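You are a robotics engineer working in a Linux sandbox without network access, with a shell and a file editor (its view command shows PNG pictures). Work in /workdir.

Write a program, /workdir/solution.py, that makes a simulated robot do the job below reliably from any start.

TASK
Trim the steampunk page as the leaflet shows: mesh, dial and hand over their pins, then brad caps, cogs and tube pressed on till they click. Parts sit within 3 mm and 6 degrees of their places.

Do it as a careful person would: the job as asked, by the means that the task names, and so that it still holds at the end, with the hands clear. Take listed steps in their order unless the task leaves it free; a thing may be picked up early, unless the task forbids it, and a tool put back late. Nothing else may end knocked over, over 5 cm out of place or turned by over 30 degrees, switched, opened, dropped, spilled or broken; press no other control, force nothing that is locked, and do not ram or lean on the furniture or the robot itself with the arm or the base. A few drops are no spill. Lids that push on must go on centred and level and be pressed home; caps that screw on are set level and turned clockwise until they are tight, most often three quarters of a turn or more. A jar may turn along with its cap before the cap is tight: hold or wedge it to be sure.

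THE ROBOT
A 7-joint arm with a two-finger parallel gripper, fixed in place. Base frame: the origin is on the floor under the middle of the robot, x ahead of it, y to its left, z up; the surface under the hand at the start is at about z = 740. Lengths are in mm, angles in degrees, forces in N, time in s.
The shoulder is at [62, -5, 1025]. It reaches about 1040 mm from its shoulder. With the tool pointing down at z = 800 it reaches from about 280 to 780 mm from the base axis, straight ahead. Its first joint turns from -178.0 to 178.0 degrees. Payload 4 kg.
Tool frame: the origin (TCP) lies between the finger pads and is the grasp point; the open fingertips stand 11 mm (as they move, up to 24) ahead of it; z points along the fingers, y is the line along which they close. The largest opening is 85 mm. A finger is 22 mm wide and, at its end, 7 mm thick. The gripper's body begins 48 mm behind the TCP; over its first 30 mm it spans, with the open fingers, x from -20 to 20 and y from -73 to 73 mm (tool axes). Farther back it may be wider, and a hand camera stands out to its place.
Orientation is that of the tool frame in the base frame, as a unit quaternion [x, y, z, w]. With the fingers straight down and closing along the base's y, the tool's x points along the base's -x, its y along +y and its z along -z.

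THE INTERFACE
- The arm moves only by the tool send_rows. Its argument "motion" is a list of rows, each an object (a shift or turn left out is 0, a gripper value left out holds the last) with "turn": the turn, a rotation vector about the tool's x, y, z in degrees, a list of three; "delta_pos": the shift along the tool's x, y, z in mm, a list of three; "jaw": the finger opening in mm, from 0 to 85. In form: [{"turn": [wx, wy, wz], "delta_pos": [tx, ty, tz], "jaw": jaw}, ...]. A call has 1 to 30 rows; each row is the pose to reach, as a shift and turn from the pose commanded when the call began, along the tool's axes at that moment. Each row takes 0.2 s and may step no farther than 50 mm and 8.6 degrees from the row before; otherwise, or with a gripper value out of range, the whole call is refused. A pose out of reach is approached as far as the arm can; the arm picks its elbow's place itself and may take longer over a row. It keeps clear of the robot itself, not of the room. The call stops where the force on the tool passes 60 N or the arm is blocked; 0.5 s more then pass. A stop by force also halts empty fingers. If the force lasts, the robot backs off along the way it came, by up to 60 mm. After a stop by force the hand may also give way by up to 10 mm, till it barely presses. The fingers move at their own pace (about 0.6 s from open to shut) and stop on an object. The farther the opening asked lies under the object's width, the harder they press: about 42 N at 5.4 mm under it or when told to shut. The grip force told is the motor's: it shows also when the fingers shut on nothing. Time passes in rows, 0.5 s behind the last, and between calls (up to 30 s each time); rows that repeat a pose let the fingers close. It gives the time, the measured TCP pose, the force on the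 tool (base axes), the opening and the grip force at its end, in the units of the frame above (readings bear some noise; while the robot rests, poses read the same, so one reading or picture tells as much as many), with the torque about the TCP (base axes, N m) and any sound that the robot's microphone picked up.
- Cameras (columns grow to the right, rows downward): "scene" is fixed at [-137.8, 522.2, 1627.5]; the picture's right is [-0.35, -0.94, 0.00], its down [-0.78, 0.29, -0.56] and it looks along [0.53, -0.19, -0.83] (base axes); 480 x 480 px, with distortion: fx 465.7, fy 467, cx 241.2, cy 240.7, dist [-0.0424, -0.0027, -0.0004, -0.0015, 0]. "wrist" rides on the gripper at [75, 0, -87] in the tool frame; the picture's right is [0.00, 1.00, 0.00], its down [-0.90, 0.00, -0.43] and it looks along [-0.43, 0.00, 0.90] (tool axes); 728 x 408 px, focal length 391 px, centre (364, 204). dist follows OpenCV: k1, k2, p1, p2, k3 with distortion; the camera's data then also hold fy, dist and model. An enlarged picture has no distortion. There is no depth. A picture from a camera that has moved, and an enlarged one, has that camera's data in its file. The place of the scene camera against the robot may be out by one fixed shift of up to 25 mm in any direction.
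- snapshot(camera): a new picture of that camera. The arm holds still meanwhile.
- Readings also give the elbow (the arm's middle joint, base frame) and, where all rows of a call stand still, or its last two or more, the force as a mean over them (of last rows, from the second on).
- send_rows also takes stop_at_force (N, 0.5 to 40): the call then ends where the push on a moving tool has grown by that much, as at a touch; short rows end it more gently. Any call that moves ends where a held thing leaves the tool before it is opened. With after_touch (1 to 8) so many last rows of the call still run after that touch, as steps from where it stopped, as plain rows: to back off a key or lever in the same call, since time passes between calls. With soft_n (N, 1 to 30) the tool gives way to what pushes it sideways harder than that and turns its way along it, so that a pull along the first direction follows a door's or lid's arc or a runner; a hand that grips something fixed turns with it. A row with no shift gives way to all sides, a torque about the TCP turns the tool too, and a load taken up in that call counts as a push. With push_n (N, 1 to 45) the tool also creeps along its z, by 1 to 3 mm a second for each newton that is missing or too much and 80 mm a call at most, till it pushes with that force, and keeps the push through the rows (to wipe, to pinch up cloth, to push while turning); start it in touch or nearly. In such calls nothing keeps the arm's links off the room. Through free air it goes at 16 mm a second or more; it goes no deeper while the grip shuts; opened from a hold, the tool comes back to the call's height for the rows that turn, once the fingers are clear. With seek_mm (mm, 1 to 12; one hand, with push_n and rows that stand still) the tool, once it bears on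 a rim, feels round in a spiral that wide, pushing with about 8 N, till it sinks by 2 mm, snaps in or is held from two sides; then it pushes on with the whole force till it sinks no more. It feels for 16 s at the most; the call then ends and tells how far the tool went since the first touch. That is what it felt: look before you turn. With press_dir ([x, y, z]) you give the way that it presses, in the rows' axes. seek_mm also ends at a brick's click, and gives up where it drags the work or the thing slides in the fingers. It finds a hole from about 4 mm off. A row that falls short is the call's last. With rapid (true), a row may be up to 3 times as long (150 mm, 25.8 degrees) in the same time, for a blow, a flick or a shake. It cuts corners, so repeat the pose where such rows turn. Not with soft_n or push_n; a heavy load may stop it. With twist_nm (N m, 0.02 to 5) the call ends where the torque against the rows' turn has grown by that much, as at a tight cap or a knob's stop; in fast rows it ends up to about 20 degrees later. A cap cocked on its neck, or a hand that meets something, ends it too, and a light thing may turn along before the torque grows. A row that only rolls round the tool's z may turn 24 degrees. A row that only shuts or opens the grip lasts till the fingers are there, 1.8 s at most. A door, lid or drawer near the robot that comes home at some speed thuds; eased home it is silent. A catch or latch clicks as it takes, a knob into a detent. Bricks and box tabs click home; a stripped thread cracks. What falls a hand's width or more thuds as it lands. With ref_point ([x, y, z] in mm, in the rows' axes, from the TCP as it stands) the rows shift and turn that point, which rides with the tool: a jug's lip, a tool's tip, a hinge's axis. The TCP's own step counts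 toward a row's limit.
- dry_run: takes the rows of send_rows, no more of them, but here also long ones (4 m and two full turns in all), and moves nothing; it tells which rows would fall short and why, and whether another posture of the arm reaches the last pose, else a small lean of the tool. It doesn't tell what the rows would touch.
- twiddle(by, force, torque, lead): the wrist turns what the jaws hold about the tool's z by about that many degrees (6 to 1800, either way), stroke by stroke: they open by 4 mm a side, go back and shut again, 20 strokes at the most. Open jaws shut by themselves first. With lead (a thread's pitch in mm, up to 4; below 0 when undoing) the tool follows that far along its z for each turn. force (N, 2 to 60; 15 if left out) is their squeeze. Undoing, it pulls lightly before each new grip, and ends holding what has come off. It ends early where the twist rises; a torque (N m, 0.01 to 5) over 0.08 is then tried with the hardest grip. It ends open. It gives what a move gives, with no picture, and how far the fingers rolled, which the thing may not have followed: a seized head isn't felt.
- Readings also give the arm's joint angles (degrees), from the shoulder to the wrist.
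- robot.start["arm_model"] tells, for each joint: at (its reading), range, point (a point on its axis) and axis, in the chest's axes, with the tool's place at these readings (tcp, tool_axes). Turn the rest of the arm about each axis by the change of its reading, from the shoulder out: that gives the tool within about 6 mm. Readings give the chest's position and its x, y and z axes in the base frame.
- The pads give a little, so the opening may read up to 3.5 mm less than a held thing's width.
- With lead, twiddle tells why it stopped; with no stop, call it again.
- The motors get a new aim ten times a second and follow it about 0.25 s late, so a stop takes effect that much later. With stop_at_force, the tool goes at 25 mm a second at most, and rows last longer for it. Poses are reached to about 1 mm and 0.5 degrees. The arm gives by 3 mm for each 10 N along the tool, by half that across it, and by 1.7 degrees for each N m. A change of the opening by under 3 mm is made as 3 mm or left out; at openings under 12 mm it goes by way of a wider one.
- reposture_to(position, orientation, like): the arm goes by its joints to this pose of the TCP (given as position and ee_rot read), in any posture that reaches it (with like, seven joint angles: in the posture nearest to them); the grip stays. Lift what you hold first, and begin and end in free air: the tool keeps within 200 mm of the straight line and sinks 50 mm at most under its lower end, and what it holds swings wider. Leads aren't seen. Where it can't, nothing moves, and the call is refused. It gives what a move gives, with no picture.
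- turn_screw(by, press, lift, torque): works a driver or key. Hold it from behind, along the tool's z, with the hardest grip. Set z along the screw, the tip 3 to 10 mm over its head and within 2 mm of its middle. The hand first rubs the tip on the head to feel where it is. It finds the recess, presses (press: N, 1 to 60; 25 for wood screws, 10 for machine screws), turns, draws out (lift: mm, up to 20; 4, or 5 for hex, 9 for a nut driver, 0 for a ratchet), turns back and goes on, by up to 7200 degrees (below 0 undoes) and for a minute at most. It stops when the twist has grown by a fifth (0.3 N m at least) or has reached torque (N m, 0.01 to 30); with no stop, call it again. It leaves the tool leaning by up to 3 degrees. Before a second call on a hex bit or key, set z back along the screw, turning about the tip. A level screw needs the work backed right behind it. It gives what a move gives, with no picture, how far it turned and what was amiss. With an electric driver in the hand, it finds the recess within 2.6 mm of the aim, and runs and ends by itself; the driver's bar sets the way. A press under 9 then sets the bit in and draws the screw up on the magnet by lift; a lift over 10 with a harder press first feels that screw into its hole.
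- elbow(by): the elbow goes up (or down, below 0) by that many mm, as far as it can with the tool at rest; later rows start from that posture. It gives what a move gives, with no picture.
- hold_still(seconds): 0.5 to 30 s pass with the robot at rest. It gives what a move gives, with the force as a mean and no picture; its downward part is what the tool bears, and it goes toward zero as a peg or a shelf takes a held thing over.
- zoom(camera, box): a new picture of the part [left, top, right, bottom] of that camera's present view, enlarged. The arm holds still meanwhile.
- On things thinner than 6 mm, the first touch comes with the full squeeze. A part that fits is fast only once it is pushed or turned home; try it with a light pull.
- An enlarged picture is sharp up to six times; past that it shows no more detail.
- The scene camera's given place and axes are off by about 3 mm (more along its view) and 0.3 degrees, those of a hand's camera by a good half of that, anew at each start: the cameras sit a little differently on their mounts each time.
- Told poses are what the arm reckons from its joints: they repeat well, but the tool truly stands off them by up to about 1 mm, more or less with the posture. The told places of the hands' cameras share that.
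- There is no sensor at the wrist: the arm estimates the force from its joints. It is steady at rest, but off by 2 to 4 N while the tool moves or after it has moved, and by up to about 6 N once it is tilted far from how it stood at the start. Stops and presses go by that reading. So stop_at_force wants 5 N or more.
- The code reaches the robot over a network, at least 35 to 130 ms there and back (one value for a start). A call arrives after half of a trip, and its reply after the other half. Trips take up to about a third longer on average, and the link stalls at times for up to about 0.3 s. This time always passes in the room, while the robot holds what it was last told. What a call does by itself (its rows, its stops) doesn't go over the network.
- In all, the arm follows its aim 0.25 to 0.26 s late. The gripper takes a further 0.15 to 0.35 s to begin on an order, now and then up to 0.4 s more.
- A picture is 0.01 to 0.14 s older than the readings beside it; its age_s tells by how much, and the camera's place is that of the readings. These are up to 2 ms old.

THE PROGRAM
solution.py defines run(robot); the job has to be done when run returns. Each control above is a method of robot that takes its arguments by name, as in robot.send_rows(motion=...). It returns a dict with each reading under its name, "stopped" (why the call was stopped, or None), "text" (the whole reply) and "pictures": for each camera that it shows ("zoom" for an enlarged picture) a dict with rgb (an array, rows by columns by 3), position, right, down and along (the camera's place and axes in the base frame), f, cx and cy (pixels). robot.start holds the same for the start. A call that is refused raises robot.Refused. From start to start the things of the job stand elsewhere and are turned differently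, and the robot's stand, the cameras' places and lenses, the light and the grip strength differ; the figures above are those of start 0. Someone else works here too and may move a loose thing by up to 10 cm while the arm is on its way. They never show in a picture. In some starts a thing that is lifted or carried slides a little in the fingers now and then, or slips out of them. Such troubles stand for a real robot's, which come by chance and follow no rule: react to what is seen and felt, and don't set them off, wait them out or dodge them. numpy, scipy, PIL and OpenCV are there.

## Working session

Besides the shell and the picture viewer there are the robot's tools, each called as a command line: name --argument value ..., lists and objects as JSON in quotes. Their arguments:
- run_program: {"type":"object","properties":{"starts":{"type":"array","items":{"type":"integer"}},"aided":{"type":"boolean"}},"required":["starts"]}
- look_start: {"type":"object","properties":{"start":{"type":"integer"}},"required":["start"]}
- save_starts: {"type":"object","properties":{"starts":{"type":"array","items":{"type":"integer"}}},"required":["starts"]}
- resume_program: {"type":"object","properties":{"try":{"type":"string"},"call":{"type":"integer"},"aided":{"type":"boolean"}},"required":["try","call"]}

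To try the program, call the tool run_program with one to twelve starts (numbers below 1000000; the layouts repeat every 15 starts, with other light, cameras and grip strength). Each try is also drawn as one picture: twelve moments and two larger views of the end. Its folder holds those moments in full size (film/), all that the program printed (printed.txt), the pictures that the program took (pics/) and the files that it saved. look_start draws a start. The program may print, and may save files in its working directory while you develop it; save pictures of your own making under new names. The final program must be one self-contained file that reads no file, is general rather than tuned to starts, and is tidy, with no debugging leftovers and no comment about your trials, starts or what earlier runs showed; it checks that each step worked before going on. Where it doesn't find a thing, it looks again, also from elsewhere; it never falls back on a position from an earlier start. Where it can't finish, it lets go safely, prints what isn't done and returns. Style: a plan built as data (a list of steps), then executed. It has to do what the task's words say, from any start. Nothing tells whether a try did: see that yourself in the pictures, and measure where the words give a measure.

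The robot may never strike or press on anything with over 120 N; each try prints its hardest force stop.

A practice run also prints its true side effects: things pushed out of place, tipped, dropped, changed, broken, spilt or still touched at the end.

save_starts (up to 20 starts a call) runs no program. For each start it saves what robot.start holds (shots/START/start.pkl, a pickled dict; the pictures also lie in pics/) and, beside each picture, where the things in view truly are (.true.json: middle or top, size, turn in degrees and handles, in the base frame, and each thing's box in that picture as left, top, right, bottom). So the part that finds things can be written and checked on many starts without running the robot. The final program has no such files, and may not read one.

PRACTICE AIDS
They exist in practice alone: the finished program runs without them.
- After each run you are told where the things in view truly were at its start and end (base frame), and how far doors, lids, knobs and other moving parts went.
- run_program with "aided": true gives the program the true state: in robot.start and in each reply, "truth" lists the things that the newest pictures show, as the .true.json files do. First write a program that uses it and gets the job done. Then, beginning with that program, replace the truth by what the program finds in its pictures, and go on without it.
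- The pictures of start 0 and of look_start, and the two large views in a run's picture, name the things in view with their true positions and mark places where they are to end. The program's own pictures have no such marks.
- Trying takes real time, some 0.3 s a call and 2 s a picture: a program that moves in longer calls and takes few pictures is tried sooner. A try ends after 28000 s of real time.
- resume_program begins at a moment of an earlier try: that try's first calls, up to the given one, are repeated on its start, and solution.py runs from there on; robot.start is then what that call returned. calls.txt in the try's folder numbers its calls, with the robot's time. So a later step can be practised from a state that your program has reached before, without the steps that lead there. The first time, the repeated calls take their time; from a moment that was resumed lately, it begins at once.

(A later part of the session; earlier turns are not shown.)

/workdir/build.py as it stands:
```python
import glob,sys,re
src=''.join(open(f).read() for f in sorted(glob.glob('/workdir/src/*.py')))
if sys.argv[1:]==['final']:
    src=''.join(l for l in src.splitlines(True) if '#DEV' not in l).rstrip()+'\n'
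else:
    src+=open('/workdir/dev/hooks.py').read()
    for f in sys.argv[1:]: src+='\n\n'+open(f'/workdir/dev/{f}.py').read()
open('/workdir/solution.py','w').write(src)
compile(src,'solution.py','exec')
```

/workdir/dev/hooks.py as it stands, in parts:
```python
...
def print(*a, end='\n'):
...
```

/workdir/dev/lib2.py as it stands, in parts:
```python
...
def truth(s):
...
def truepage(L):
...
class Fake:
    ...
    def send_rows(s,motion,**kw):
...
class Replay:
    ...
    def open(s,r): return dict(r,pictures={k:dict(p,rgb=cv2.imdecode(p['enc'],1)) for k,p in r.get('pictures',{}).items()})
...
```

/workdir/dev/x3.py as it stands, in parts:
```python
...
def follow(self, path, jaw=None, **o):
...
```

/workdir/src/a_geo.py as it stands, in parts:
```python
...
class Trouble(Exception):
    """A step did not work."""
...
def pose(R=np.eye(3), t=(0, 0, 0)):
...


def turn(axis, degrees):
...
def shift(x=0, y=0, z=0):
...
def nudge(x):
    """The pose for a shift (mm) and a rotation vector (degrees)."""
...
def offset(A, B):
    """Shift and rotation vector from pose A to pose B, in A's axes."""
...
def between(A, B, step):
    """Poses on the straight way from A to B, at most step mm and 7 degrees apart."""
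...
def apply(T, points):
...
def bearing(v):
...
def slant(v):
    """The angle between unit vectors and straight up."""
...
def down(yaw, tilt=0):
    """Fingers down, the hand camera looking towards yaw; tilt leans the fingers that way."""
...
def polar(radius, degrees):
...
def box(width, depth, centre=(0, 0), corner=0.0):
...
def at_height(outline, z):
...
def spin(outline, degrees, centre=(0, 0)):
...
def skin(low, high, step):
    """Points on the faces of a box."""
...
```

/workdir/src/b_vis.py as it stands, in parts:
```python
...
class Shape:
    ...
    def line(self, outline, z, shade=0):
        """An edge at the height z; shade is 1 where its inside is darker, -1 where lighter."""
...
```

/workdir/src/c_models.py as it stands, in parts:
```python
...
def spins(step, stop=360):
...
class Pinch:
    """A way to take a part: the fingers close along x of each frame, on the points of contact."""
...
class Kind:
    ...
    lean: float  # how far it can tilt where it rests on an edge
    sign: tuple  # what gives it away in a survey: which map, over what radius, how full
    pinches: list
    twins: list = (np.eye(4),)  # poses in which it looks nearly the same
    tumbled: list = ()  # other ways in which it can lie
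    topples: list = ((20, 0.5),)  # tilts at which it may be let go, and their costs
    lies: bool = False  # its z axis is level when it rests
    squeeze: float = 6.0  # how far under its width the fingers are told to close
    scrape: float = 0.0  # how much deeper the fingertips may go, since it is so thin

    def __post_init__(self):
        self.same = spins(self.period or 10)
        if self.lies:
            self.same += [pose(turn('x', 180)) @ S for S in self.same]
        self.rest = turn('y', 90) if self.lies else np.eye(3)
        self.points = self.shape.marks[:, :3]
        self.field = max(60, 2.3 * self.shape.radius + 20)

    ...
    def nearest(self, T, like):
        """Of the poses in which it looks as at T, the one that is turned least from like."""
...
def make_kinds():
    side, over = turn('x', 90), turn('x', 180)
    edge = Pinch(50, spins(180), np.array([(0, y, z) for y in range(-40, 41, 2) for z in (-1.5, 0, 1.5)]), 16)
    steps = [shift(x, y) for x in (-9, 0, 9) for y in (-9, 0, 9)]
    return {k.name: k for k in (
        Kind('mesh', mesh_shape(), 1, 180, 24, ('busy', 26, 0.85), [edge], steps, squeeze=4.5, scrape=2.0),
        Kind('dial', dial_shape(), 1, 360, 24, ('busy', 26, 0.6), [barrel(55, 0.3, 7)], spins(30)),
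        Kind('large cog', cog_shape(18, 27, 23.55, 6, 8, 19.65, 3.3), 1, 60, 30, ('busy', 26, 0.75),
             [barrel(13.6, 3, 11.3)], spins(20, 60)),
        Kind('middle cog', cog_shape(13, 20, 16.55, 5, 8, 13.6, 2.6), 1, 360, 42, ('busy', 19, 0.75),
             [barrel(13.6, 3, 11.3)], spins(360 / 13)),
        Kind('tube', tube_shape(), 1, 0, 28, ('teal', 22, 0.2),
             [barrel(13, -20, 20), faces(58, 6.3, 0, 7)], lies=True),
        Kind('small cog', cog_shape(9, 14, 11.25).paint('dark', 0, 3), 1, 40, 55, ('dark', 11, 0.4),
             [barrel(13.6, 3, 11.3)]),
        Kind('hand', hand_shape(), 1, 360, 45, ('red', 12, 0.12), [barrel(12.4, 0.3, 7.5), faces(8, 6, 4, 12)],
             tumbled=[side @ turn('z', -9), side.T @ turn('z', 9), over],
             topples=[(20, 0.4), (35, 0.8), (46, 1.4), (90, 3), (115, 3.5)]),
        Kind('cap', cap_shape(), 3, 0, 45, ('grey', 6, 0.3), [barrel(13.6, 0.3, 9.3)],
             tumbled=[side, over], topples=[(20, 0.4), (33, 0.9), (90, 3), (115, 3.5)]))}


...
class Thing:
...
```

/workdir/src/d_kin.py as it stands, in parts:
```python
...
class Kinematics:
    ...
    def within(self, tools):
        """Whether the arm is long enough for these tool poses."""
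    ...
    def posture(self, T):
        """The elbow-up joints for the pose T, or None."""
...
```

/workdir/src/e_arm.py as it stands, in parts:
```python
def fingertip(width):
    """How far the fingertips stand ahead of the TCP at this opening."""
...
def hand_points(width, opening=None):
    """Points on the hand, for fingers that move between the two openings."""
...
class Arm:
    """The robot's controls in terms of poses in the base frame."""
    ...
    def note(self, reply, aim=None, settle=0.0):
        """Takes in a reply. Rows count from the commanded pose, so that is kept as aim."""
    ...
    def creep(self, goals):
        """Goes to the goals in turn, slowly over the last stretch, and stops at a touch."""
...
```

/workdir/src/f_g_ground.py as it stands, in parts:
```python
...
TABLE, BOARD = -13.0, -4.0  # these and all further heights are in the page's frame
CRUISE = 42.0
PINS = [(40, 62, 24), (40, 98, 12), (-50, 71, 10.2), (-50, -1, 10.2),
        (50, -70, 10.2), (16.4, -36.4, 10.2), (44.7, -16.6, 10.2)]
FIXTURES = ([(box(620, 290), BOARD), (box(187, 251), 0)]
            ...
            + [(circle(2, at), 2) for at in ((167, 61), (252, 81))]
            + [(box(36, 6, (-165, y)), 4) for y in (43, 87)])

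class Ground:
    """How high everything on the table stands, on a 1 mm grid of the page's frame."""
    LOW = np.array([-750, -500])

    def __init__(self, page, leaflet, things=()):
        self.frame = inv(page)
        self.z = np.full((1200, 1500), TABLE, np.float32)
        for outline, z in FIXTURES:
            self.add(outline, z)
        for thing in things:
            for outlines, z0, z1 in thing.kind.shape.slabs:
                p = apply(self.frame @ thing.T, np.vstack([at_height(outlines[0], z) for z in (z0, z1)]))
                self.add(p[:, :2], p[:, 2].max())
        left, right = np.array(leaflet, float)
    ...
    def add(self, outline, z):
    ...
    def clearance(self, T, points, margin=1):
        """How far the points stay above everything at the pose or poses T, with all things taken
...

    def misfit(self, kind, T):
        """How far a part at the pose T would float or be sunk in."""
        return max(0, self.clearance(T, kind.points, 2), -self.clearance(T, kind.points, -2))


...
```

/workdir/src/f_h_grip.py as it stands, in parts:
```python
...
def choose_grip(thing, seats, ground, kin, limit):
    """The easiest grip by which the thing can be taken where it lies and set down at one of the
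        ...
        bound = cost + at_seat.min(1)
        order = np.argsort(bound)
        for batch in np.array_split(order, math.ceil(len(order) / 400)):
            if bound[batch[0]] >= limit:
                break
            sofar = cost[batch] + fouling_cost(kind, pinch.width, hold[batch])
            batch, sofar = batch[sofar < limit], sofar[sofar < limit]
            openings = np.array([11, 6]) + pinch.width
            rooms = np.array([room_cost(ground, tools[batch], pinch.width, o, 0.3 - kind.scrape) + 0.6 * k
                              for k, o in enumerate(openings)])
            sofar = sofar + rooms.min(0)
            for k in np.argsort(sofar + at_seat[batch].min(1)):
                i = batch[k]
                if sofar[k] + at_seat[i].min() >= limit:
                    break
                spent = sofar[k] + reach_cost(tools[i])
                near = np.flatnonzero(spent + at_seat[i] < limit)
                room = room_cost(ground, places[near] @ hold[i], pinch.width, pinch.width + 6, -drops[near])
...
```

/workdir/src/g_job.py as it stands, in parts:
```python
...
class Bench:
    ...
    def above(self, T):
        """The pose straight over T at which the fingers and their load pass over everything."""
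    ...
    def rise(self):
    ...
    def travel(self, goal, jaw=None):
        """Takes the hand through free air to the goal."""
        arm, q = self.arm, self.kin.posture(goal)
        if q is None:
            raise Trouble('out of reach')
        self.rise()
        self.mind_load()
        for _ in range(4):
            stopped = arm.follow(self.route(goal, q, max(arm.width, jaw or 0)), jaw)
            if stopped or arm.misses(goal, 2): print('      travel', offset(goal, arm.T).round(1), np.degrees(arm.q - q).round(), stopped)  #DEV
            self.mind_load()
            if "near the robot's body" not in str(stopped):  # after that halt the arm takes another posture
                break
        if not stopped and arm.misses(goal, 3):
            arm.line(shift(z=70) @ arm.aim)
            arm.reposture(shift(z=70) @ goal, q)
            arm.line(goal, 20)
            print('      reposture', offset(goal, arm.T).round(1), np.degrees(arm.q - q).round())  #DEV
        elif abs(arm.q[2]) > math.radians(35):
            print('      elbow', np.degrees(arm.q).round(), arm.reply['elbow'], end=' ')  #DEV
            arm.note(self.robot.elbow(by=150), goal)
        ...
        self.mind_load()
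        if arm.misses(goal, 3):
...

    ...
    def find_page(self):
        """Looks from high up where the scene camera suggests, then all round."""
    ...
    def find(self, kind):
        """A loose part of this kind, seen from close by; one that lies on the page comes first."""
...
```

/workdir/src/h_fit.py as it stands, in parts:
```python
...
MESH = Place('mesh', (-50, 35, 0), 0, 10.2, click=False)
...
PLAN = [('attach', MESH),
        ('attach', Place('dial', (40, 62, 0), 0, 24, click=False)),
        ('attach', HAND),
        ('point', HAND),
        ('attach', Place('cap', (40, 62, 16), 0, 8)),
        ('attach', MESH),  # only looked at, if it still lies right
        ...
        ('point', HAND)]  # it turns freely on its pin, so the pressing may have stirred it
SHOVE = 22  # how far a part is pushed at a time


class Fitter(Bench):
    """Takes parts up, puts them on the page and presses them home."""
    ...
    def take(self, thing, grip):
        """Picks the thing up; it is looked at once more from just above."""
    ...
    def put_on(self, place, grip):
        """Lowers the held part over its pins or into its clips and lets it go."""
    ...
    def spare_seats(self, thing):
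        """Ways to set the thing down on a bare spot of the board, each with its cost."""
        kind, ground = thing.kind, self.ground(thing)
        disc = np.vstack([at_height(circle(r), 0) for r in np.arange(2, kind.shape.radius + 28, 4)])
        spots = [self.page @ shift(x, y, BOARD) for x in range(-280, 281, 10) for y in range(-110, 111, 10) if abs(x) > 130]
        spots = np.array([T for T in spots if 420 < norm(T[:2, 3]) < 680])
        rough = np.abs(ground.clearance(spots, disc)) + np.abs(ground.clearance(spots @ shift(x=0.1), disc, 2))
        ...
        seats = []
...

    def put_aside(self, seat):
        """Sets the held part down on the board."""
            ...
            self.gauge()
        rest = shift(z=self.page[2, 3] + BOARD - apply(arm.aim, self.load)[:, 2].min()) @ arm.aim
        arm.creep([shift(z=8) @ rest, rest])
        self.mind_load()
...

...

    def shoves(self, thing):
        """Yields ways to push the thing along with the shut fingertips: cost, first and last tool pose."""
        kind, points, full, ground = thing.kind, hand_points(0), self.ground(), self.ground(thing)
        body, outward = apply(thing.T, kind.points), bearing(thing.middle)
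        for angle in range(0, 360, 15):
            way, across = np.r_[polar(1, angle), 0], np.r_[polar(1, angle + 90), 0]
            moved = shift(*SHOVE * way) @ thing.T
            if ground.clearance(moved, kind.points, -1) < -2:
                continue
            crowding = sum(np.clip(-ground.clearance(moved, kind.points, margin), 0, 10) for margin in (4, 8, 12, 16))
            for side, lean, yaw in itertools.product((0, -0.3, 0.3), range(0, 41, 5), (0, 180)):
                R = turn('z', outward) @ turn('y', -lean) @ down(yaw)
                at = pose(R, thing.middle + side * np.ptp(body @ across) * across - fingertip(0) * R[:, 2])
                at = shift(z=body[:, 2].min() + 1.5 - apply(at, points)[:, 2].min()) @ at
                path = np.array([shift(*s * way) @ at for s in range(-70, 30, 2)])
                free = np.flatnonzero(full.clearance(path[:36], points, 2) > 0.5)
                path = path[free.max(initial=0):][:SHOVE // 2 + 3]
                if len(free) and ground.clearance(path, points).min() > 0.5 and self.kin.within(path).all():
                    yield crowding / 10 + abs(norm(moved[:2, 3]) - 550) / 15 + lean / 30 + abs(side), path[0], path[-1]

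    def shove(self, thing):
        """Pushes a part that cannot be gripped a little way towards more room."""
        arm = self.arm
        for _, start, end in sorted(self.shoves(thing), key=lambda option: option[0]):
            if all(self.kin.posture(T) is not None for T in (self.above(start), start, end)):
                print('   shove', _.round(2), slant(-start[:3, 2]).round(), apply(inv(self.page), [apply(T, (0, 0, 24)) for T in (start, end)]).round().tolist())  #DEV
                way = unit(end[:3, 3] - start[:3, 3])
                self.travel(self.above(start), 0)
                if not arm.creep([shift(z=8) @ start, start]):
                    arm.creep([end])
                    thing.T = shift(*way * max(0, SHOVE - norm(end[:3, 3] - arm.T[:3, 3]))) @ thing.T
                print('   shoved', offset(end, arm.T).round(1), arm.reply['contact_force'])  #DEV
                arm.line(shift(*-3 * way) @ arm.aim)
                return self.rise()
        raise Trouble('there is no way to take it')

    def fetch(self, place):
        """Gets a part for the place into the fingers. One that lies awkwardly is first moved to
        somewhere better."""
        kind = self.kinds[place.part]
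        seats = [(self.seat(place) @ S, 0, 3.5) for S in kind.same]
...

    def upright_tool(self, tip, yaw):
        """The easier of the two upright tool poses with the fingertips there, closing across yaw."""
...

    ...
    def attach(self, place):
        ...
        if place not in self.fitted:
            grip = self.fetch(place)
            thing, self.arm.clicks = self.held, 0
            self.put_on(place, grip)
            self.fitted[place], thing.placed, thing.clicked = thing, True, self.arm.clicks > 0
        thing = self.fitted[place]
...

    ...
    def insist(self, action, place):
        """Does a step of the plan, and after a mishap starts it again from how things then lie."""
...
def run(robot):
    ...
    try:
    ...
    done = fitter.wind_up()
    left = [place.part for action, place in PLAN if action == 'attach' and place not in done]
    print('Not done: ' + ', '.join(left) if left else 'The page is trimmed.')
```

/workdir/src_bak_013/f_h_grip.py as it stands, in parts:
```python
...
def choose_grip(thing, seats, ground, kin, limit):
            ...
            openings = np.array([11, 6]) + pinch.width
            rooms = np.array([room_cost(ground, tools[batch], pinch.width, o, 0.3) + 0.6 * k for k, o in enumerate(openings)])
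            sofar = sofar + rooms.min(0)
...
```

```bash
cd /workdir && cp -r src src_bak_031 && python - <<'EOF'
import re
def sub(path, old, new):
    s = open(path).read()
    assert s.count(old) == 1, (path, old, s.count(old))
    open(path, 'w').write(s.replace(old, new))

# models
sub('src/c_models.py', "    scrape: float = 0.0  # how much deeper the fingertips may go, since it is so thin\n",
    "    thin: bool = False  # it can be pinched only where the fingertips get below it\n")
sub('src/c_models.py', """    edge = Pinch(50, spins(180), np.array([(0, y, z) for y in range(-40, 41, 2) for z in (-1.5, 0, 1.5)]), 16)
""", """    edges = [Pinch(50, spins(180), np.array([(0, y, z) for y in range(y0, y1 + 1, 2) for z in (-1.5, 0, 1.5)]), length)
             for y0, y1, length in ((-40, 40, 16), (-40, -10, 5), (10, 40, 5))]
""")
sub('src/c_models.py', "[edge], steps, squeeze=4.5, scrape=2.0)", "edges, steps, squeeze=4.5, thin=True)")
sub('src/f_h_grip.py', "pinch.width, o, 0.3 - kind.scrape) + 0.6 * k\n                              for k, o in enumerate(openings)])",
    "pinch.width, o, 0.3) + 0.6 * k for k, o in enumerate(openings)])")

# ground
sub('src/f_g_ground.py', """CRUISE = 42.0
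""", """CRUISE = 42.0
STAND = (-165, 65, 4)  # the two rails on which the mesh is laid out
""")
sub('src/f_g_ground.py', "[(box(36, 6, (-165, y)), 4) for y in (43, 87)])", "[(box(36, 6, np.add(STAND[:2], (0, y))), STAND[2]) for y in (-22, 22)])")
sub('src/f_g_ground.py', """    LOW = np.array([-750, -500])

""", """    LOW = np.array([-750, -500])
    TILTS = np.array([nudge((0, 0, 0, a, b, 0)) for a, b in itertools.product(np.arange(-15, 15.1, 1.5), repeat=2)])

""")
sub('src/f_g_ground.py', """    def misfit(self, kind, T):""", """    def settle(self, T, points):
        \"\"\"The pose in which a plate that is at T comes to rest.\"\"\"
        poses = pose(turn('z', bearing(T[:3, 0])), T[:3, 3]) @ self.TILTS
        drops = self.clearance(poses, points, 0)
        return shift(z=-drops.max()) @ poses[drops.argmax()]

    def misfit(self, kind, T):""")

sub('src/g_job.py', "        for _ in range(4):\n            stopped = arm.follow(self.route", "        for _ in range(8):\n            stopped = arm.follow(self.route")

# fitter
sub('src/h_fit.py', """        \"\"\"Ways to set the thing down on a bare spot of the board, each with its cost.\"\"\"
        kind, ground = thing.kind, self.ground(thing)
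""", """        \"\"\"Ways to set the thing down on a bare spot of the board, each with its cost.\"\"\"
        kind, ground = thing.kind, self.ground(thing)
        if kind.thin:
            return [(self.page @ shift(*STAND) @ S, 0, 2.0) for S in kind.same]
""")
sub('src/h_fit.py', """        rest = shift(z=self.page[2, 3] + BOARD - apply(arm.aim, self.load)[:, 2].min()) @ arm.aim
""", """        rest = shift(z=apply(seat, self.held.kind.points)[:, 2].min() - apply(arm.aim, self.load)[:, 2].min()) @ arm.aim
""")
s = open('src/h_fit.py').read()
a, b = s.index('    def shoves(self, thing):'), s.index('    def upright_tool(')
new = '''    def shoves(self, thing):
        """Yields ways to push the thing towards more room with the fingertips: cost and tool poses."""
        kind, points, full, ground = thing.kind, hand_points(0), self.ground(), self.ground(thing)
        body, outward = apply(thing.T, kind.points), bearing(thing.middle)
        for angle in range(0, 360, 15):
            way, across = np.r_[polar(1, angle), 0], np.r_[polar(1, angle + 90), 0]
            moved = shift(*SHOVE * way) @ thing.T
            if ground.clearance(moved, kind.points, -1) < -2:
                continue
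            crowding = sum(np.clip(-ground.clearance(moved, kind.points, margin), 0, 10) for margin in (4, 8, 12, 16))
            for side, lean, yaw in itertools.product((0, -0.3, 0.3), range(0, 41, 5), (0, 180)):
                R = turn('z', outward) @ turn('y', -lean) @ down(yaw)
                at = pose(R, thing.middle + side * np.ptp(body @ across) * across - fingertip(0) * R[:, 2])
                at = shift(z=body[:, 2].min() + 1.5 - apply(at, points)[:, 2].min()) @ at
                path = np.array([shift(*s * way) @ at for s in range(-70, 30, 2)])
                free = np.flatnonzero(full.clearance(path[:36], points, 2) > 0.5)
                path = path[free.max(initial=0):][:SHOVE // 2 + 3]
                if len(free) and ground.clearance(path, points).min() > 0.5 and self.kin.within(path).all():
                    yield crowding / 10 + abs(norm(moved[:2, 3]) - 550) / 15 + lean / 30 + abs(side), path

    def slides(self, thing):
        """Yields ways to push a thin part by an edge, straight or in a curve, until it overhangs the
        rim or the board so that it can be pinched, or at least gets nearer to that."""
        ground, points, width = self.ground(thing), hand_points(SPREAD), thing.kind.pinches[0].width
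        half, fingers = np.abs(thing.kind.points).max(0) * (1, 1, 0), hand_points(width, width + 11)
        plate = skin(-half, half, 3)
        pinches = np.array([pose(down(90), (0, y, fingertip(width) - 2)) for y in range(-33, 34, 11)])
        for side, bend, about in itertools.product(range(0, 360, 90), (0, 1, -1, 2.5, -2.5), (0, 180)):
            lying = [ground.settle(thing.T, plate)]
            frame = pose(turn('z', bearing(thing.T[:3, 0]) + side), thing.T[:3, 3])
            step = frame @ pose(turn('z', bend), (3, 0, 0)) @ inv(frame)
            reach = half[side // 90 % 2]
            edge = spin(np.array([(-reach, -SPREAD / 2), (-reach, SPREAD / 2)]), side)
            tools = [frame @ pose(down(about), (-reach - 14, 0, fingertip(SPREAD)))]
            tools.append(frame @ shift(x=3) @ inv(frame) @ tools[0])
            while len(lying) < 60 - 9 * abs(bend) and ground.clearance(step @ lying[-1], plate, -1) > -1.3:
                lying.append(ground.settle(step @ lying[-1], plate))
                tools.append(step @ tools[-1])
            lying, tools = np.array(lying), np.array(tools)
            lifts = np.maximum.accumulate(0.2 - ground.clearance(tools, points))[1:]
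            bites = np.minimum.accumulate([apply(T, at_height(edge, 0))[:, 2].min() for T in lying]) - frame[2, 3] - lifts
            free = ground.clearance(lying[:, None] @ pinches, fingers, 2).max(1) > 0.5
            inland = ((310, 145) - np.abs(apply(inv(self.page), lying[:, :3, 3])[:, :2])).min(1)
            for k in range(1, len(lying) - 1):
                there = free[k - 1:k + 2].all()
                if bites[k] > -0.8 and (there or 10 < inland[k] < inland[0] - 12):
                    yield k / 25 + abs(bend) / 3 + (0 if there else 5 + inland[k] / 30), shift(z=lifts[k]) @ tools[:k + 2]
                    if there:
                        break

    def shove(self, thing):
        """Pushes a part that cannot be gripped where it lies."""
        arm, options, jaw = (self.arm, self.slides, SPREAD) if thing.kind.thin else (self.arm, self.shoves, 0)
        for _, path in sorted(options(thing), key=lambda option: option[0]):
            start, end = path[0], path[-1]
            joints = [self.kin.posture(T) for T in (self.above(start), start, end)]
            if all(q is not None for q in joints) and np.abs(joints[2] - joints[1]).max() < 2.5:
                print('   shove', _.round(2), slant(-start[:3, 2]).round(), apply(inv(self.page), [apply(T, (0, 0, 24)) for T in (start, end)]).round(1).tolist(), offset(start, end)[5].round())  #DEV
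                self.travel(self.above(start), jaw)
                if not arm.creep([shift(z=8) @ start, start]):
                    arm.follow(path, stop_at_force=9)
                    thing.T = arm.T @ inv(path[1]) @ thing.T
                print('   shoved', offset(end, arm.T).round(1), arm.reply['contact_force'])  #DEV
                arm.line(shift(*path[-2][:3, 3] - end[:3, 3]) @ arm.aim)
                return self.rise()
        raise Trouble('there is no way to take it')

    def fetch(self, place):
        """Gets a part for the place into the fingers; one that lies awkwardly is first moved to
        somewhere better. Returns the part and the grip, which is None if it lies on its place."""
        kind, seat = self.kinds[place.part], self.seat(place)
        for _ in range(5):
            thing = self.find(kind)
            off = offset(seat, kind.nearest(thing.T, seat))
            if norm(off[:3]) < 1.8 and norm(off[3:]) < 3.5:
                return thing, None
            seats = [(seat @ S, norm(offset(thing.T, seat @ S)[3:]) / 900 * kind.thin, 3.5) for S in kind.same]
            ground = self.ground(thing)
            grip = choose_grip(thing, seats, ground, self.kin, 5)
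            spare = None if grip or kind.thin else choose_grip(thing, self.spare_seats(thing), ground, self.kin, 9)
            if spare:
                self.take(thing, spare)
                self.put_aside(spare.seat)
            elif grip := grip or choose_grip(thing, seats, ground, self.kin, 9):
                self.take(thing, grip)
                return thing, grip
            else:
                self.shove(thing)
        raise Trouble('there is no way to take it')

'''
open('src/h_fit.py', 'w').write(s[:a] + new + s[b:])
sub('src/h_fit.py', """            grip = self.fetch(place)
            thing, self.arm.clicks = self.held, 0
            self.put_on(place, grip)
""", """            thing, grip = self.fetch(place)
            self.arm.clicks = 0
            if grip:
                self.put_on(place, grip)
""")
sub('src/h_fit.py', "SHOVE = 22  # how far a part is pushed at a time\n", "SHOVE = 22  # how far a part is pushed at a time\nSPREAD = 24  # the opening at which both fingertips push a straight edge\n")
sub('src/h_fit.py', "    left = [place.part for action, place in PLAN if action == 'attach' and place not in done]", "    left = [place.part for place in dict.fromkeys(place for _, place in PLAN) if place not in done]")
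EOF
cat dev/lib2.py | head -40
```

```text
import glob,sys,os,json,pickle,time
exec(''.join(open(f).read() for f in sorted(glob.glob('/workdir/src/*.py'))))
np.set_printoptions(suppress=True,precision=2,linewidth=190)
_s=open('/workdir/dev/lib.py').read()
exec(_s[_s.index('def loadv'):])
def mkview(d):
    v=View.__new__(View); v.__dict__.update(d); v.blurs={}; return v
def truth(s):
    d=json.load(open(f'/workdir/shots/{s}/pics/000_scene.true.json'))
    return d if isinstance(d,list) else d['things'] if 'things' in d else d[list(d)[0]]
def truepage(L):
    m=[t for t in L if 'patch' in t['name']][0]
    return pose(turn('z', m['yaw']), m['centre']) @ shift(165, -65, 753 - m['centre'][2])
class Fake:
    class Refused(Exception): pass
    def __init__(s,n):
        s.start=pickle.load(open(f'/workdir/shots/{n}/start.pkl','rb')); s.k=Kinematics(s.start); s.q=s.k.q0.copy(); s.T=s.k.tool.copy(); s.w=85; s.t=0
    def rep(s): return dict(stopped=None,text='',t=s.t,position=s.T[:3,3].copy(),ee_rot=Rot.from_matrix(s.T[:3,:3]).as_quat(),gripper_width=s.w,**{'joint angles':np.degrees(s.q)})
    def send_rows(s,motion,**kw):
        T0=s.T; prev=np.eye(4); assert len(motion)<=30
        for r in motion:
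            N=nudge(np.r_[r['delta_pos'],r['turn']]); x=offset(prev,N); prev=N
            assert norm(x[:3])<=50 and norm(x[3:])<=8.6,x
            q=s.k.solve(T0@N,s.q,margin=0,tidy=.3); s.w=r.get('jaw',s.w); s.t+=.2
            if q is None: print('   SHORT'); break
            s.q,s.T=q,T0@N
        return s.rep()
    def reposture_to(s,position,orientation,like):
        s.q=np.radians(like); s.T=pose(Rot.from_quat(orientation).as_matrix(),position); return s.rep()
    def snapshot(s,camera): return dict(pictures=s.start['pictures'])
    def zoom(s,camera,box): return dict(pictures=dict(zoom=s.start['pictures'][camera]))
def dataset():
    out={}
    for f in sorted(glob.glob('/workdir/runs/00[89]_start*/data.pkl')):
        d=pickle.load(open(f,'rb')); n=int(f.split('start')[1].split('/')[0])
        d['cal']=[mkview(v) for v in d['cal']]; d['survey']=[mkview(v) for v in d['survey']]
        d['close']=[(a,t,[mkview(v) for v in vs]) for a,t,vs in d['close']]
        out[n]=d
    return out
def ortho(v,page,x0,x1,y0,y1,res=1.,z=-4):
```

```bash
cd /workdir && python - <<'EOF'
s = open('src/h_fit.py').read()
a, b = s.index('    def slides(self, thing):'), s.index('    def shove(self, thing):')
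new = '''    def slides(self, thing):
        """Yields ways to push a thin part by an edge, straight or in a curve, until it overhangs the
        rim or the board so that it can be pinched, or at least gets nearer to that."""
        ground, width = self.ground(thing), thing.kind.pinches[0].width
        half = np.abs(thing.kind.points).max(0) * (1, 1, 0)
        plate, fingers = skin(-half, half, 3), hand_points(width, width + 11)
        pinches = np.array([pose(down(90), (0, y, fingertip(width) - 2)) for y in range(-33, 34, 11)])
        for side, bend in itertools.product(range(0, 360, 90), (0, 1, -1, 2.5, -2.5)):
            frame, reach = pose(turn('z', bearing(thing.T[:3, 0]) + side), thing.T[:3, 3]), half[side // 90 % 2]
            step = frame @ pose(turn('z', bend), (3, 0, 0)) @ inv(frame)
            lying, moves = [ground.settle(thing.T, plate)], [frame @ shift(x=-4), frame]
            while len(lying) < 60 - 9 * abs(bend) and ground.clearance(step @ lying[-1], plate, -1) > -1.3:
                lying.append(ground.settle(step @ lying[-1], plate))
                moves.append(step @ moves[-1])
            lying, edge = np.array(lying), at_height(spin(box(0, SPREAD, (-reach, 0)), side), 0)
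            lowest = np.minimum.accumulate([apply(T, edge)[:, 2].min() for T in lying]) - frame[2, 3]
            free = ground.clearance(lying[:, None] @ pinches, fingers, 2).max(1) > 0.5
            inland = ((310, 145) - np.abs(apply(inv(self.page), lying[:, :3, 3])[:, :2])).min(1)
            for about in (0, 180):
                path = np.array(moves) @ pose(down(about), (-reach - 11, 0, fingertip(SPREAD)))
                lifts = np.maximum.accumulate(0.2 - ground.clearance(path, hand_points(SPREAD)))[1:]
                for k in np.flatnonzero(lifts < lowest + 0.8)[1:-1]:
                    there = free[k - 1:k + 2].all()
                    if there or 10 < inland[k] < inland[0] - 12:
                        yield k / 25 + abs(bend) / 3 + (0 if there else 5 + inland[k] / 10), shift(z=lifts[k]) @ path[:k + 2]

'''
open('src/h_fit.py', 'w').write(s[:a] + new + s[b:])
EOF
cat > dev/slide_t.py <<'EOF'
exec(open('/workdir/dev/lib2.py').read())
import builtins
_p = builtins.print
def print(*a, **k): pass
n = int(sys.argv[1]); rng = np.random.default_rng(int(sys.argv[2])); N = int(sys.argv[3])
L = truth(n); f = Fitter(Fake(n)); f.page = truepage(L); f.leaflet = [(-330, 200), (330, 200)]
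names = dict(dial='dial', hand='watch hand', cap='brad cap', tube='tube'); names.update({k + ' cog': k + ' page cog' for k in ('large', 'middle', 'small')})
others = []
for k, nm in names.items():
    for t in L:
        if nm in t['name']:
            kind = f.kinds[k]; R = turn('z', t['yaw']) @ kind.rest
            T = pose(R, np.array(t['centre']) - R @ kind.shape.middle); others.append(Thing(kind, T))
kind = f.kinds['mesh']; plate = skin((-23.7, -41.7, 0), (23.7, 41.7, 0), 2)
res = []
for i in range(N):
    s = rng.uniform(0, 1); x, y = -165 + 115 * s + rng.normal(0, 8), 65 - 30 * s + rng.normal(0, 8); yaw = rng.normal(0, 8) if i % 2 else rng.uniform(0, 180)
    f.things = list(others); g = f.ground()
    th = Thing(kind, g.settle(f.page @ pose(turn('z', yaw), (x, y, 20)), plate)); f.things.append(th)
    out = ['(%.0f,%.0f) yaw %.0f tilt %.0f z %.1f' % (x, y, yaw, slant(th.T[:3, 2]), th.T[2, 3] - f.page[2, 3])]; ok = False
    for it in range(4):
        seat = f.seat(MESH); t0 = time.time()
        seats = [(seat @ S, norm(offset(th.T, seat @ S)[3:]) / 900, 3.5) for S in kind.same]
        grip = choose_grip(th, seats, g, f.kin, 5) or choose_grip(th, seats, g, f.kin, 9)
        if grip:
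            out.append('GRIP y %.0f lean %.0f depth %.1f (%.1fs)' % (apply(grip.hold, (0, 0, fingertip(50)))[1], slant(-grip.hold[:3, 2]), apply(grip.hold, hand_points(50))[:, 2].min(), time.time() - t0)); ok = True; break
        t1 = time.time()
        opts = [o for o in sorted(f.slides(th), key=lambda o: o[0])[:40] if all(f.kin.posture(T) is not None for T in (o[1][0], o[1][-1]))]
        if not opts: out.append('NONE'); break
        c, path = opts[0]; th.T = g.settle(path[-1] @ inv(path[1]) @ th.T, plate)
        out.append('slide %.1f -> %s %.0f (%.1f+%.1fs)' % (c, apply(inv(f.page), th.T[:3, 3]).round(), offset(path[0], path[-1])[5], t1 - t0, time.time() - t1))
    res.append(ok); _p(' | '.join(out), flush=True)
_p(np.mean(res))
EOF
OMP_NUM_THREADS=1 timeout 550 python dev/slide_t.py 7 1 30
```

```text
(-100,52) yaw 171 tilt 0 z 4.0 | GRIP y 0 lean 0 depth -2.9 (0.7s)
(-126,51) yaw 5 tilt 0 z 4.0 | slide 0.4 -> [-99.  54.   4.] -0 (1.5+1.8s) | GRIP y 0 lean 0 depth -2.9 (0.6s)
(-99,49) yaw 97 tilt 0 z 4.0 | GRIP y -25 lean 0 depth -2.9 (0.8s)
(-128,51) yaw 5 tilt 0 z 4.0 | slide 0.4 -> [-98.  54.   4.] -0 (1.7+1.9s) | GRIP y 0 lean 0 depth -2.9 (0.6s)
(-152,55) yaw 47 tilt 0 z 4.0 | GRIP y -11 lean 0 depth -2.9 (0.8s)
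(-81,53) yaw 8 tilt 8 z 3.1 | NONE
(-70,35) yaw 50 tilt 14 z 7.0 | slide 0.1 -> [-73.  30.   7.] -0 (1.7+1.7s) | GRIP y -25 lean 0 depth -2.9 (1.0s)
(-145,77) yaw -9 tilt 12 z 3.6 | slide 0.2 -> [-147.   62.    4.] -0 (1.5+1.7s) | GRIP y 0 lean 0 depth -2.9 (0.6s)
(-59,47) yaw 7 tilt 9 z 6.8 | GRIP y 25 lean 0 depth -2.9 (0.8s)
(-117,50) yaw 1 tilt 12 z 1.1 | slide 0.3 -> [-96.  51.   4.] -0 (1.5+1.4s) | GRIP y 0 lean 0 depth -2.9 (0.6s)
(-72,39) yaw 151 tilt 5 z 7.3 | GRIP y -25 lean 0 depth -2.9 (0.9s)
(-106,50) yaw -4 tilt 15 z 3.6 | NONE
(-64,43) yaw 34 tilt 6 z 4.4 | GRIP y 32 lean 0 depth -2.2 (0.9s)
(-77,48) yaw -9 tilt 6 z 7.3 | GRIP y -28 lean 10 depth -2.6 (0.8s)
(-66,29) yaw 49 tilt 14 z 6.7 | slide 1.0 -> [-73.  35.   7.] 8 (1.5+1.6s) | GRIP y -28 lean 0 depth -2.2 (0.6s)
(-162,57) yaw -9 tilt 0 z 4.0 | GRIP y 0 lean 0 depth -2.9 (1.0s)
(-136,58) yaw 145 tilt 0 z 4.0 | GRIP y 10 lean 0 depth -2.9 (0.9s)
(-52,46) yaw -2 tilt 9 z 6.5 | GRIP y 4 lean 0 depth -2.9 (1.0s)
(-110,54) yaw 121 tilt 0 z 4.0 | GRIP y 32 lean 0 depth -2.9 (0.8s)
(-71,37) yaw -4 tilt 9 z 7.7 | slide 0.3 -> [-95.  38.   4.] -0 (1.4+1.6s) | GRIP y 0 lean 0 depth -2.9 (0.6s)
(-135,45) yaw 150 tilt 0 z 4.0 | slide 0.4 -> [-122.   68.    4.] 0 (1.7+1.9s) | GRIP y -32 lean 0 depth -2.9 (0.7s)
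(-152,58) yaw -0 tilt 0 z 4.0 | GRIP y 4 lean 0 depth -2.9 (0.7s)
(-125,63) yaw 71 tilt 0 z 4.0 | GRIP y 4 lean 10 depth -3.5 (0.8s)
(-166,73) yaw -18 tilt 0 z 4.0 | GRIP y 0 lean 0 depth -2.9 (1.1s)
(-92,35) yaw 118 tilt 3 z 3.9 | NONE
(-109,51) yaw 5 tilt 14 z 2.9 | slide 0.1 -> [-100.   52.    4.] -0 (1.6+1.5s) | GRIP y 0 lean 0 depth -2.9 (0.7s)
(-123,48) yaw 179 tilt 10 z 0.4 | slide 0.7 -> [-99.  49.   4.] -8 (1.7+1.4s) | GRIP y 0 lean 0 depth -2.9 (0.7s)
(-138,52) yaw 1 tilt 14 z 1.7 | slide 12.2 -> [-138.   76.    2.] -0 (1.6+1.6s) | NONE
(-70,42) yaw 68 tilt 3 z 2.8 | slide 0.5 -> [-75.  31.   7.] 4 (1.6+1.6s) | GRIP y -11 lean 0 depth -2.9 (1.3s)
(-113,44) yaw 5 tilt 12 z 2.2 | slide 0.2 -> [-98.  46.   4.] -0 (1.6+1.2s) | GRIP y 0 lean 0 depth -2.9 (0.6s)
0.8666666666666667
```

```bash
cd /workdir && python - <<'EOF'
def sub(path, old, new):
    s = open(path).read()
    assert s.count(old) == 1, (path, old, s.count(old))
    open(path, 'w').write(s.replace(old, new))
s = open('src/h_fit.py').read()
a, b = s.index('    def slides(self, thing):'), s.index('    def fetch(self, place):')
new = '''    def shove(self, thing):
        """Pushes a part that cannot be gripped where it lies."""
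        arm, kind = self.arm, thing.kind
        rounds = [slides(kind, thing.T, self.ground(thing), more) for more in range(3)] if kind.thin else [self.shoves(thing)]
        for options in rounds:
            for _, jaw, path in sorted(options, key=lambda option: option[0]):
                start, end = path[0], path[-1]
                joints = [self.kin.posture(T) for T in (self.above(start), start, end)]
                if all(q is not None for q in joints) and np.abs(joints[2] - joints[1]).max() < 2.5:
                    print('   shove', round(_, 2), jaw, slant(-start[:3, 2]).round(), apply(inv(self.page), [apply(T, (0, 0, 24)) for T in (start, end)]).round(1).tolist(), offset(start, end)[5].round())  #DEV
                    self.travel(self.above(start), jaw)
                    if not arm.creep([shift(z=8) @ start, start]):
                        arm.follow([*path, end], stop_at_force=9)
                        thing.T = arm.T @ inv(path[1]) @ thing.T
                    print('   shoved', offset(end, arm.T).round(1), arm.reply['contact_force'])  #DEV
                    arm.line(shift(*path[-2][:3, 3] - end[:3, 3]) @ arm.aim)
                    return self.rise()
        raise Trouble('there is no way to take it')

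'''
open('src/h_fit.py', 'w').write(s[:a] + new + s[b:])
sub('src/h_fit.py', "+ lean / 30 + abs(side), path\n", "+ lean / 30 + abs(side), 0, path\n")
sub('src/h_fit.py', "towards more room with the fingertips: cost and tool poses.", "towards more room with the fingertips: cost, opening, tool poses.")
sub('src/h_fit.py', "SPREAD = 24  # the opening at which both fingertips push a straight edge\n", "")
sub('src/f_g_ground.py', "np.arange(-15, 15.1, 1.5), repeat=2)])", "np.arange(-21, 22, 1.5), repeat=2)\n                      if math.hypot(a, b) < 22])")
s = open('src/f_h_grip.py').read().rstrip('\n') + '''


def slides(kind, T, ground, more):
    """Yields ways to push a thin part by an edge, straight or in a curve, to where it overhangs
    something and can be pinched, or can be after so many more pushes: cost, opening, tool poses."""
    width, half = kind.pinches[0].width, np.abs(kind.points).max(0) * (1, 1, 0)
    plate, fingers = skin(-half, half, 3), hand_points(width, width + 11)
    pinches = np.array([pose(down(90), (0, y, fingertip(width) - 2)) for y in range(-33, 34, 11)])
    for side, bend in itertools.product(range(0, 360, 90), (0,) if more else (0, 1, -1, 2.5, -2.5)):
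        frame, reach = pose(turn('z', bearing(T[:3, 0]) + side), T[:3, 3]), half[side // 90 % 2]
        step = frame @ pose(turn('z', bend), (3, 0, 0)) @ inv(frame)
        lying, moves = [ground.settle(T, plate)], [frame @ shift(x=-4), frame]
        while len(lying) < 60 - 9 * abs(bend) and ground.clearance(step @ lying[-1], plate, -1) > -1.4:
            lying.append(ground.settle(step @ lying[-1], plate))
            moves.append(step @ moves[-1])
        free, onward = ground.clearance(np.array(lying)[:, None] @ pinches, fingers, 2).max(1) > 0.5, {}
        for jaw, about in itertools.product((24,) if bend else (24, 10, 0), (0, 180)):
            path = np.array(moves) @ pose(down(about), (-reach - 11, 0, fingertip(jaw)))
            lifts = np.maximum.accumulate(0.2 - ground.clearance(path, hand_points(jaw)))[1:]
            edge = at_height(spin(box(0, jaw + 4, (-reach, 0)), side), 0)
            lowest = np.minimum.accumulate([apply(U, edge)[:, 2].min() for U in lying]) - frame[2, 3]
            ends = np.flatnonzero(lifts < lowest + 0.8)[1:-1]
            for k in {*ends[ends < 16][-1:], *ends[-1:]} if more else ends:
                if k not in onward:
                    costs = (o[0] + 1 for o in slides(kind, lying[k], ground, more - 1)) if more else [0] * free[k - 1:k + 2].all()
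                    onward[k] = min(costs, default=np.inf)
                if onward[k] < np.inf:
                    yield onward[k] + k / (6 + jaw) + abs(bend) / 3 - jaw / 100, jaw, shift(z=lifts[k]) @ path[:k + 2]


'''
open('src/f_h_grip.py', 'w').write(s)
sub('dev/slide_t.py', """        opts = [o for o in sorted(f.slides(th), key=lambda o: o[0])[:40] if all(f.kin.posture(T) is not None for T in (o[1][0], o[1][-1]))]
""", """        for more in range(3):
            opts = [o for o in sorted(slides(kind, th.T, g, more), key=lambda o: o[0])[:20] if all(f.kin.posture(T) is not None for T in (o[2][0], o[2][-1]))]
            if opts: break
""")
sub('dev/slide_t.py', "c, path = opts[0]", "c, jaw, path = opts[0]")
sub('dev/slide_t.py', "'slide %.1f -> %s %.0f (%.1f+%.1fs)' % (c,", "'slide %d %d %.1f -> %s %.0f (%.1f+%.1fs)' % (more, jaw, c,")
EOF
tail -c 300 src/f_h_grip.py; head -3 src/g_job.py; sed -i 's/\[0\] \* free\[k - 1:k + 2\].all()/[0] * bool(free[k - 1:k + 2].all())/' src/f_h_grip.py
(OMP_NUM_THREADS=1 timeout 560 python dev/slide_t.py 7 1 30 > /tmp/s1.txt 2>&1 &) ; OMP_NUM_THREADS=1 timeout 560 python dev/slide_t.py 2 2 40 > /tmp/s2.txt 2>&1; grep -h "slide\|NONE\|^[01]\.\|Error" /tmp/s1.txt /tmp/s2.txt
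```

```text
es(kind, lying[k], ground, more - 1)) if more else [0] * free[k - 1:k + 2].all()
                    onward[k] = min(costs, default=np.inf)
                if onward[k] < np.inf:
                    yield onward[k] + k / (6 + jaw) + abs(bend) / 3 - jaw / 100, jaw, shift(z=lifts[k]) @ path[:k + 2]


# ---------------------------------------------------------------- looking about

class Bench:
(-126,51) yaw 5 tilt 0 z 4.0 | slide 0 24 0.1 -> [-99.  54.   4.] -0 (1.7+3.1s) | GRIP y 0 lean 0 depth -2.9 (0.7s)
(-128,51) yaw 5 tilt 0 z 4.0 | slide 0 24 0.1 -> [-98.  54.   4.] -0 (1.7+3.1s) | GRIP y 0 lean 0 depth -2.9 (0.6s)
(-81,53) yaw 8 tilt 8 z 3.1 | slide 0 0 3.5 -> [-90. 115.   1.] 0 (1.8+1.8s) | GRIP y -32 lean 0 depth -2.9 (0.9s)
(-70,35) yaw 50 tilt 14 z 7.0 | slide 0 24 -0.2 -> [-73.  30.   7.] -0 (2.0+2.6s) | GRIP y -25 lean 0 depth -2.9 (1.2s)
(-145,77) yaw -9 tilt 12 z 3.6 | slide 0 24 -0.1 -> [-147.   62.    4.] -0 (1.8+2.6s) | GRIP y 0 lean 0 depth -2.9 (0.7s)
(-117,50) yaw 1 tilt 12 z 1.1 | slide 0 24 -0.0 -> [-96.  51.   4.] -0 (1.7+2.4s) | GRIP y 0 lean 0 depth -2.9 (0.7s)
(-106,50) yaw -4 tilt 15 z 3.6 | slide 1 0 2.9 -> [-108.   17.    3.] 0 (1.6+10.4s) | slide 0 10 0.1 -> [-99.  16.   4.] 0 (1.9+2.4s) | GRIP y 0 lean 0 depth -2.9 (0.8s)
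(-66,29) yaw 49 tilt 14 z 6.7 | slide 0 0 0.5 -> [-72.  22.   8.] -0 (1.9+3.3s) | GRIP y 0 lean 0 depth -2.2 (1.1s)
(-71,37) yaw -4 tilt 9 z 7.7 | slide 0 24 0.0 -> [-95.  38.   4.] -0 (1.8+2.7s) | GRIP y 0 lean 0 depth -2.9 (0.7s)
(-135,45) yaw 150 tilt 0 z 4.0 | slide 0 24 0.1 -> [-122.   68.    4.] 0 (2.2+3.1s) | GRIP y -32 lean 0 depth -2.9 (0.7s)
(-92,35) yaw 118 tilt 3 z 3.9 | slide 1 24 1.1 -> [-88.  27.   4.] -0 (2.0+14.9s) | GRIP y 7 lean 10 depth -2.5 (0.9s)
(-109,51) yaw 5 tilt 14 z 2.9 | slide 0 24 -0.1 -> [-100.   52.    4.] -0 (1.8+2.2s) | GRIP y 0 lean 0 depth -2.9 (0.7s)
(-123,48) yaw 179 tilt 10 z 0.4 | slide 0 24 0.4 -> [-99.  49.   4.] -8 (1.7+2.0s) | GRIP y 0 lean 0 depth -2.9 (0.6s)
(-138,52) yaw 1 tilt 14 z 1.7 | slide 0 0 3.2 -> [-139.  109.    1.] -0 (1.6+2.1s) | GRIP y 0 lean 0 depth -2.2 (0.6s)
(-70,42) yaw 68 tilt 3 z 2.8 | slide 0 24 0.2 -> [-75.  31.   7.] 4 (1.7+2.4s) | GRIP y -11 lean 0 depth -2.9 (1.1s)
(-113,44) yaw 5 tilt 12 z 2.2 | slide 0 24 -0.1 -> [-98.  46.   4.] -0 (1.6+2.1s) | GRIP y 0 lean 0 depth -2.9 (0.7s)
1.0
(-139,54) yaw 17 tilt 11 z 2.6 | slide 0 10 0.3 -> [-144.   71.    4.] -0 (1.8+2.6s) | GRIP y 28 lean 0 depth -0.8 (0.7s)
(-87,44) yaw 6 tilt 8 z 3.5 | slide 0 10 0.0 -> [-93.  44.   4.] -0 (1.6+2.1s) | GRIP y 0 lean 0 depth -2.9 (0.7s)
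(-122,56) yaw -1 tilt 10 z 0.4 | slide 0 0 1.3 -> [-98.  55.   4.] -0 (1.5+1.9s) | GRIP y 0 lean 0 depth -2.9 (0.7s)
(-59,37) yaw 34 tilt 12 z 6.4 | slide 0 10 0.0 -> [-64.  34.   7.] -0 (1.5+2.5s) | GRIP y -28 lean 0 depth -2.2 (1.0s)
(-124,57) yaw 3 tilt 0 z 4.0 | slide 0 24 -0.0 -> [-125.   78.    4.] -0 (1.5+2.9s) | GRIP y 28 lean 0 depth -2.9 (0.7s)
(-81,46) yaw 73 tilt 3 z 3.5 | slide 1 10 1.0 -> [-83.  41.   4.] -0 (1.7+15.8s) | GRIP y 32 lean 10 depth -3.2 (1.0s)
(-48,32) yaw 90 tilt 0 z 0.0 | slide 1 24 1.8 -> [-48.  29.   0.] -0 (2.1+3.4s) | slide 0 24 1.0 -> [-39.  64.   8.] 30 (2.0+1.1s) | GRIP y 0 lean 0 depth -2.9 (1.6s)
(-78,42) yaw 11 tilt 6 z 3.0 | slide 0 10 0.3 -> [-95.  39.   4.] 0 (1.9+1.7s) | GRIP y 0 lean 0 depth -2.9 (1.0s)
(-93,58) yaw -0 tilt 9 z 3.7 | slide 0 24 0.2 -> [-93.  64.   4.] 2 (1.7+2.3s) | GRIP y -7 lean 0 depth -2.9 (0.8s)
(-125,61) yaw 3 tilt 0 z 4.0 | slide 0 24 -0.1 -> [-126.   76.    4.] 0 (1.8+2.9s) | GRIP y 32 lean 0 depth -2.9 (0.8s)
(-136,63) yaw 2 tilt 14 z 1.7 | slide 0 10 0.7 -> [-97.  65.   4.] -0 (1.6+2.3s) | GRIP y 4 lean 0 depth -2.9 (0.7s)
(-132,49) yaw 2 tilt 12 z 1.1 | slide 0 0 4.7 -> [-134.  133.   -4.] -0 (1.7+2.0s) | GRIP y 29 lean 10 depth -3.5 (0.8s)
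(-127,52) yaw 0 tilt 14 z 1.5 | slide 0 10 1.5 -> [-127.  130.   -2.] -0 (1.9+2.0s) | GRIP y -25 lean 10 depth -3.4 (0.9s)
(-77,45) yaw 9 tilt 6 z 2.8 | slide 0 0 1.0 -> [-95.  42.   4.] 0 (1.6+1.3s) | GRIP y 0 lean 0 depth -2.9 (0.6s)
(-39,42) yaw 0 tilt 18 z 7.3 | slide 0 24 0.8 -> [-27. -23.   6.] -22 (1.7+2.2s) | GRIP y 0 lean 0 depth -2.9 (0.9s)
(-76,36) yaw -4 tilt 8 z 7.4 | slide 0 24 -0.2 -> [-76.  33.   7.] 0 (1.5+2.0s) | GRIP y 22 lean 0 depth -2.9 (0.7s)
(-89,48) yaw -4 tilt 9 z 3.7 | slide 0 10 0.0 -> [-95.  48.   4.] 0 (1.5+1.9s) | GRIP y 0 lean 0 depth -2.9 (0.8s)
(-140,56) yaw 3 tilt 15 z 2.5 | slide 1 24 1.5 -> [-128.   56.    4.] 0 (1.4+7.1s) | slide 0 24 0.6 -> [-120.   12.    4.] -15 (1.4+2.4s) | GRIP y -32 lean 0 depth -2.9 (0.6s)
(-83,35) yaw 3 tilt 6 z 3.0 | slide 0 24 -0.1 -> [-95.  34.   4.] -0 (1.6+2.2s) | GRIP y 0 lean 0 depth -2.9 (0.7s)
1.0
```

```bash
cd /workdir && python - <<'EOF'
def sub(path, old, new):
    s = open(path).read()
    assert s.count(old) == 1, (path, old, s.count(old))
    open(path, 'w').write(s.replace(old, new))
sub('src/f_h_grip.py', """        while len(lying) < 60 - 9 * abs(bend) and ground.clearance(step @ lying[-1], plate, -1) > -1.4:
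            lying.append(ground.settle(step @ lying[-1], plate))
            moves.append(step @ moves[-1])
""", """        while len(lying) < 60 - 9 * abs(bend) and ground.clearance(step @ lying[-1], plate, 0) > -1.4:
            lying.append(ground.settle(step @ lying[-1], plate))
            moves.append(step @ moves[-1])
""")
EOF
cat > dev/x5.py <<'EOF'
_put_on, _follow, _n = Fitter.put_on, Arm.follow, [0]
def put_on(self, place, grip):
    rng = np.random.default_rng(int(abs(self.page[0, 3] * 1000)) + len(_log))
    if _n[0] < 6:
        _n[0] += 1; self.arm.drop = rng.uniform(0.1, 0.95); self.arm.pg = self.page
    return _put_on(self, place, grip)
def follow(self, path, jaw=None, **o):
    if getattr(self, 'drop', None) and norm(path[-1][:2, 3] - self.aim[:2, 3]) > 5:
        fine = [T for A, B in zip([self.aim] + path, path) for T in between(A, B, 12)]
        k = int(self.drop * (len(fine) - 1)); self.drop = None; w = self.width
        _follow(self, fine[:k + 1])
        print('DROP', k, 'of', len(fine), apply(inv(self.pg), self.T[:3, 3]).round())
        rows = [dict(delta_pos=x[:3].tolist(), turn=x[3:].tolist(), jaw=w + 5) for x in (offset(self.aim, T) for T in fine[k:k + 1] * 4)]
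        r = self.note(self.robot.send_rows(motion=rows))
        t = [t for t in self.robot.last_truth if 'patch' in t['name']][0]
        print('LANDED', apply(inv(self.pg), t['centre']).round(), round(t['yaw'] - bearing(self.pg[:3, 0])) % 180, t['tilt'])
        return 'dropped'
    return _follow(self, path, jaw, **o)
Fitter.put_on, Arm.follow = put_on, follow
def _run(robot):
    f = Fitter(robot); f.find_page()
    try:
        while MESH not in f.fitted:
            n = _n[0]
            try: f.insist('attach', MESH)
            except Trouble:
                if n == _n[0]: raise
        print('FITTED')
    except Trouble as e: print('Stopped', e)
EOF
python build.py main x5; (OMP_NUM_THREADS=1 timeout 300 python dev/slide_t.py 7 1 16 | grep "slide\|NONE\|^[01]\.\|Error")
```

```text
(-126,51) yaw 5 tilt 0 z 4.0 | slide 0 24 0.1 -> [-99.  54.   4.] -0 (1.5+2.2s) | GRIP y 0 lean 0 depth -2.9 (0.6s)
(-128,51) yaw 5 tilt 0 z 4.0 | slide 0 24 0.1 -> [-98.  54.   4.] -0 (1.5+2.1s) | GRIP y 0 lean 0 depth -2.9 (0.7s)
(-81,53) yaw 8 tilt 8 z 3.1 | slide 0 0 3.5 -> [-90. 115.   1.] 0 (1.5+1.2s) | GRIP y -32 lean 0 depth -2.9 (0.7s)
(-70,35) yaw 50 tilt 14 z 7.0 | slide 0 24 -0.2 -> [-73.  30.   7.] -0 (1.8+2.2s) | GRIP y -25 lean 0 depth -2.9 (1.1s)
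(-145,77) yaw -9 tilt 12 z 3.6 | slide 0 24 -0.1 -> [-147.   62.    4.] -0 (1.6+2.2s) | GRIP y 0 lean 0 depth -2.9 (0.7s)
(-117,50) yaw 1 tilt 12 z 1.1 | slide 0 24 -0.0 -> [-96.  51.   4.] -0 (1.6+2.0s) | GRIP y 0 lean 0 depth -2.9 (0.6s)
(-106,50) yaw -4 tilt 15 z 3.6 | slide 1 0 2.9 -> [-108.   17.    3.] 0 (1.5+7.9s) | slide 0 10 0.1 -> [-99.  16.   4.] 0 (1.5+1.8s) | GRIP y 0 lean 0 depth -2.9 (0.6s)
(-66,29) yaw 49 tilt 14 z 6.7 | slide 0 0 0.5 -> [-72.  22.   8.] -0 (1.7+2.2s) | GRIP y 0 lean 0 depth -2.2 (0.8s)
1.0
```

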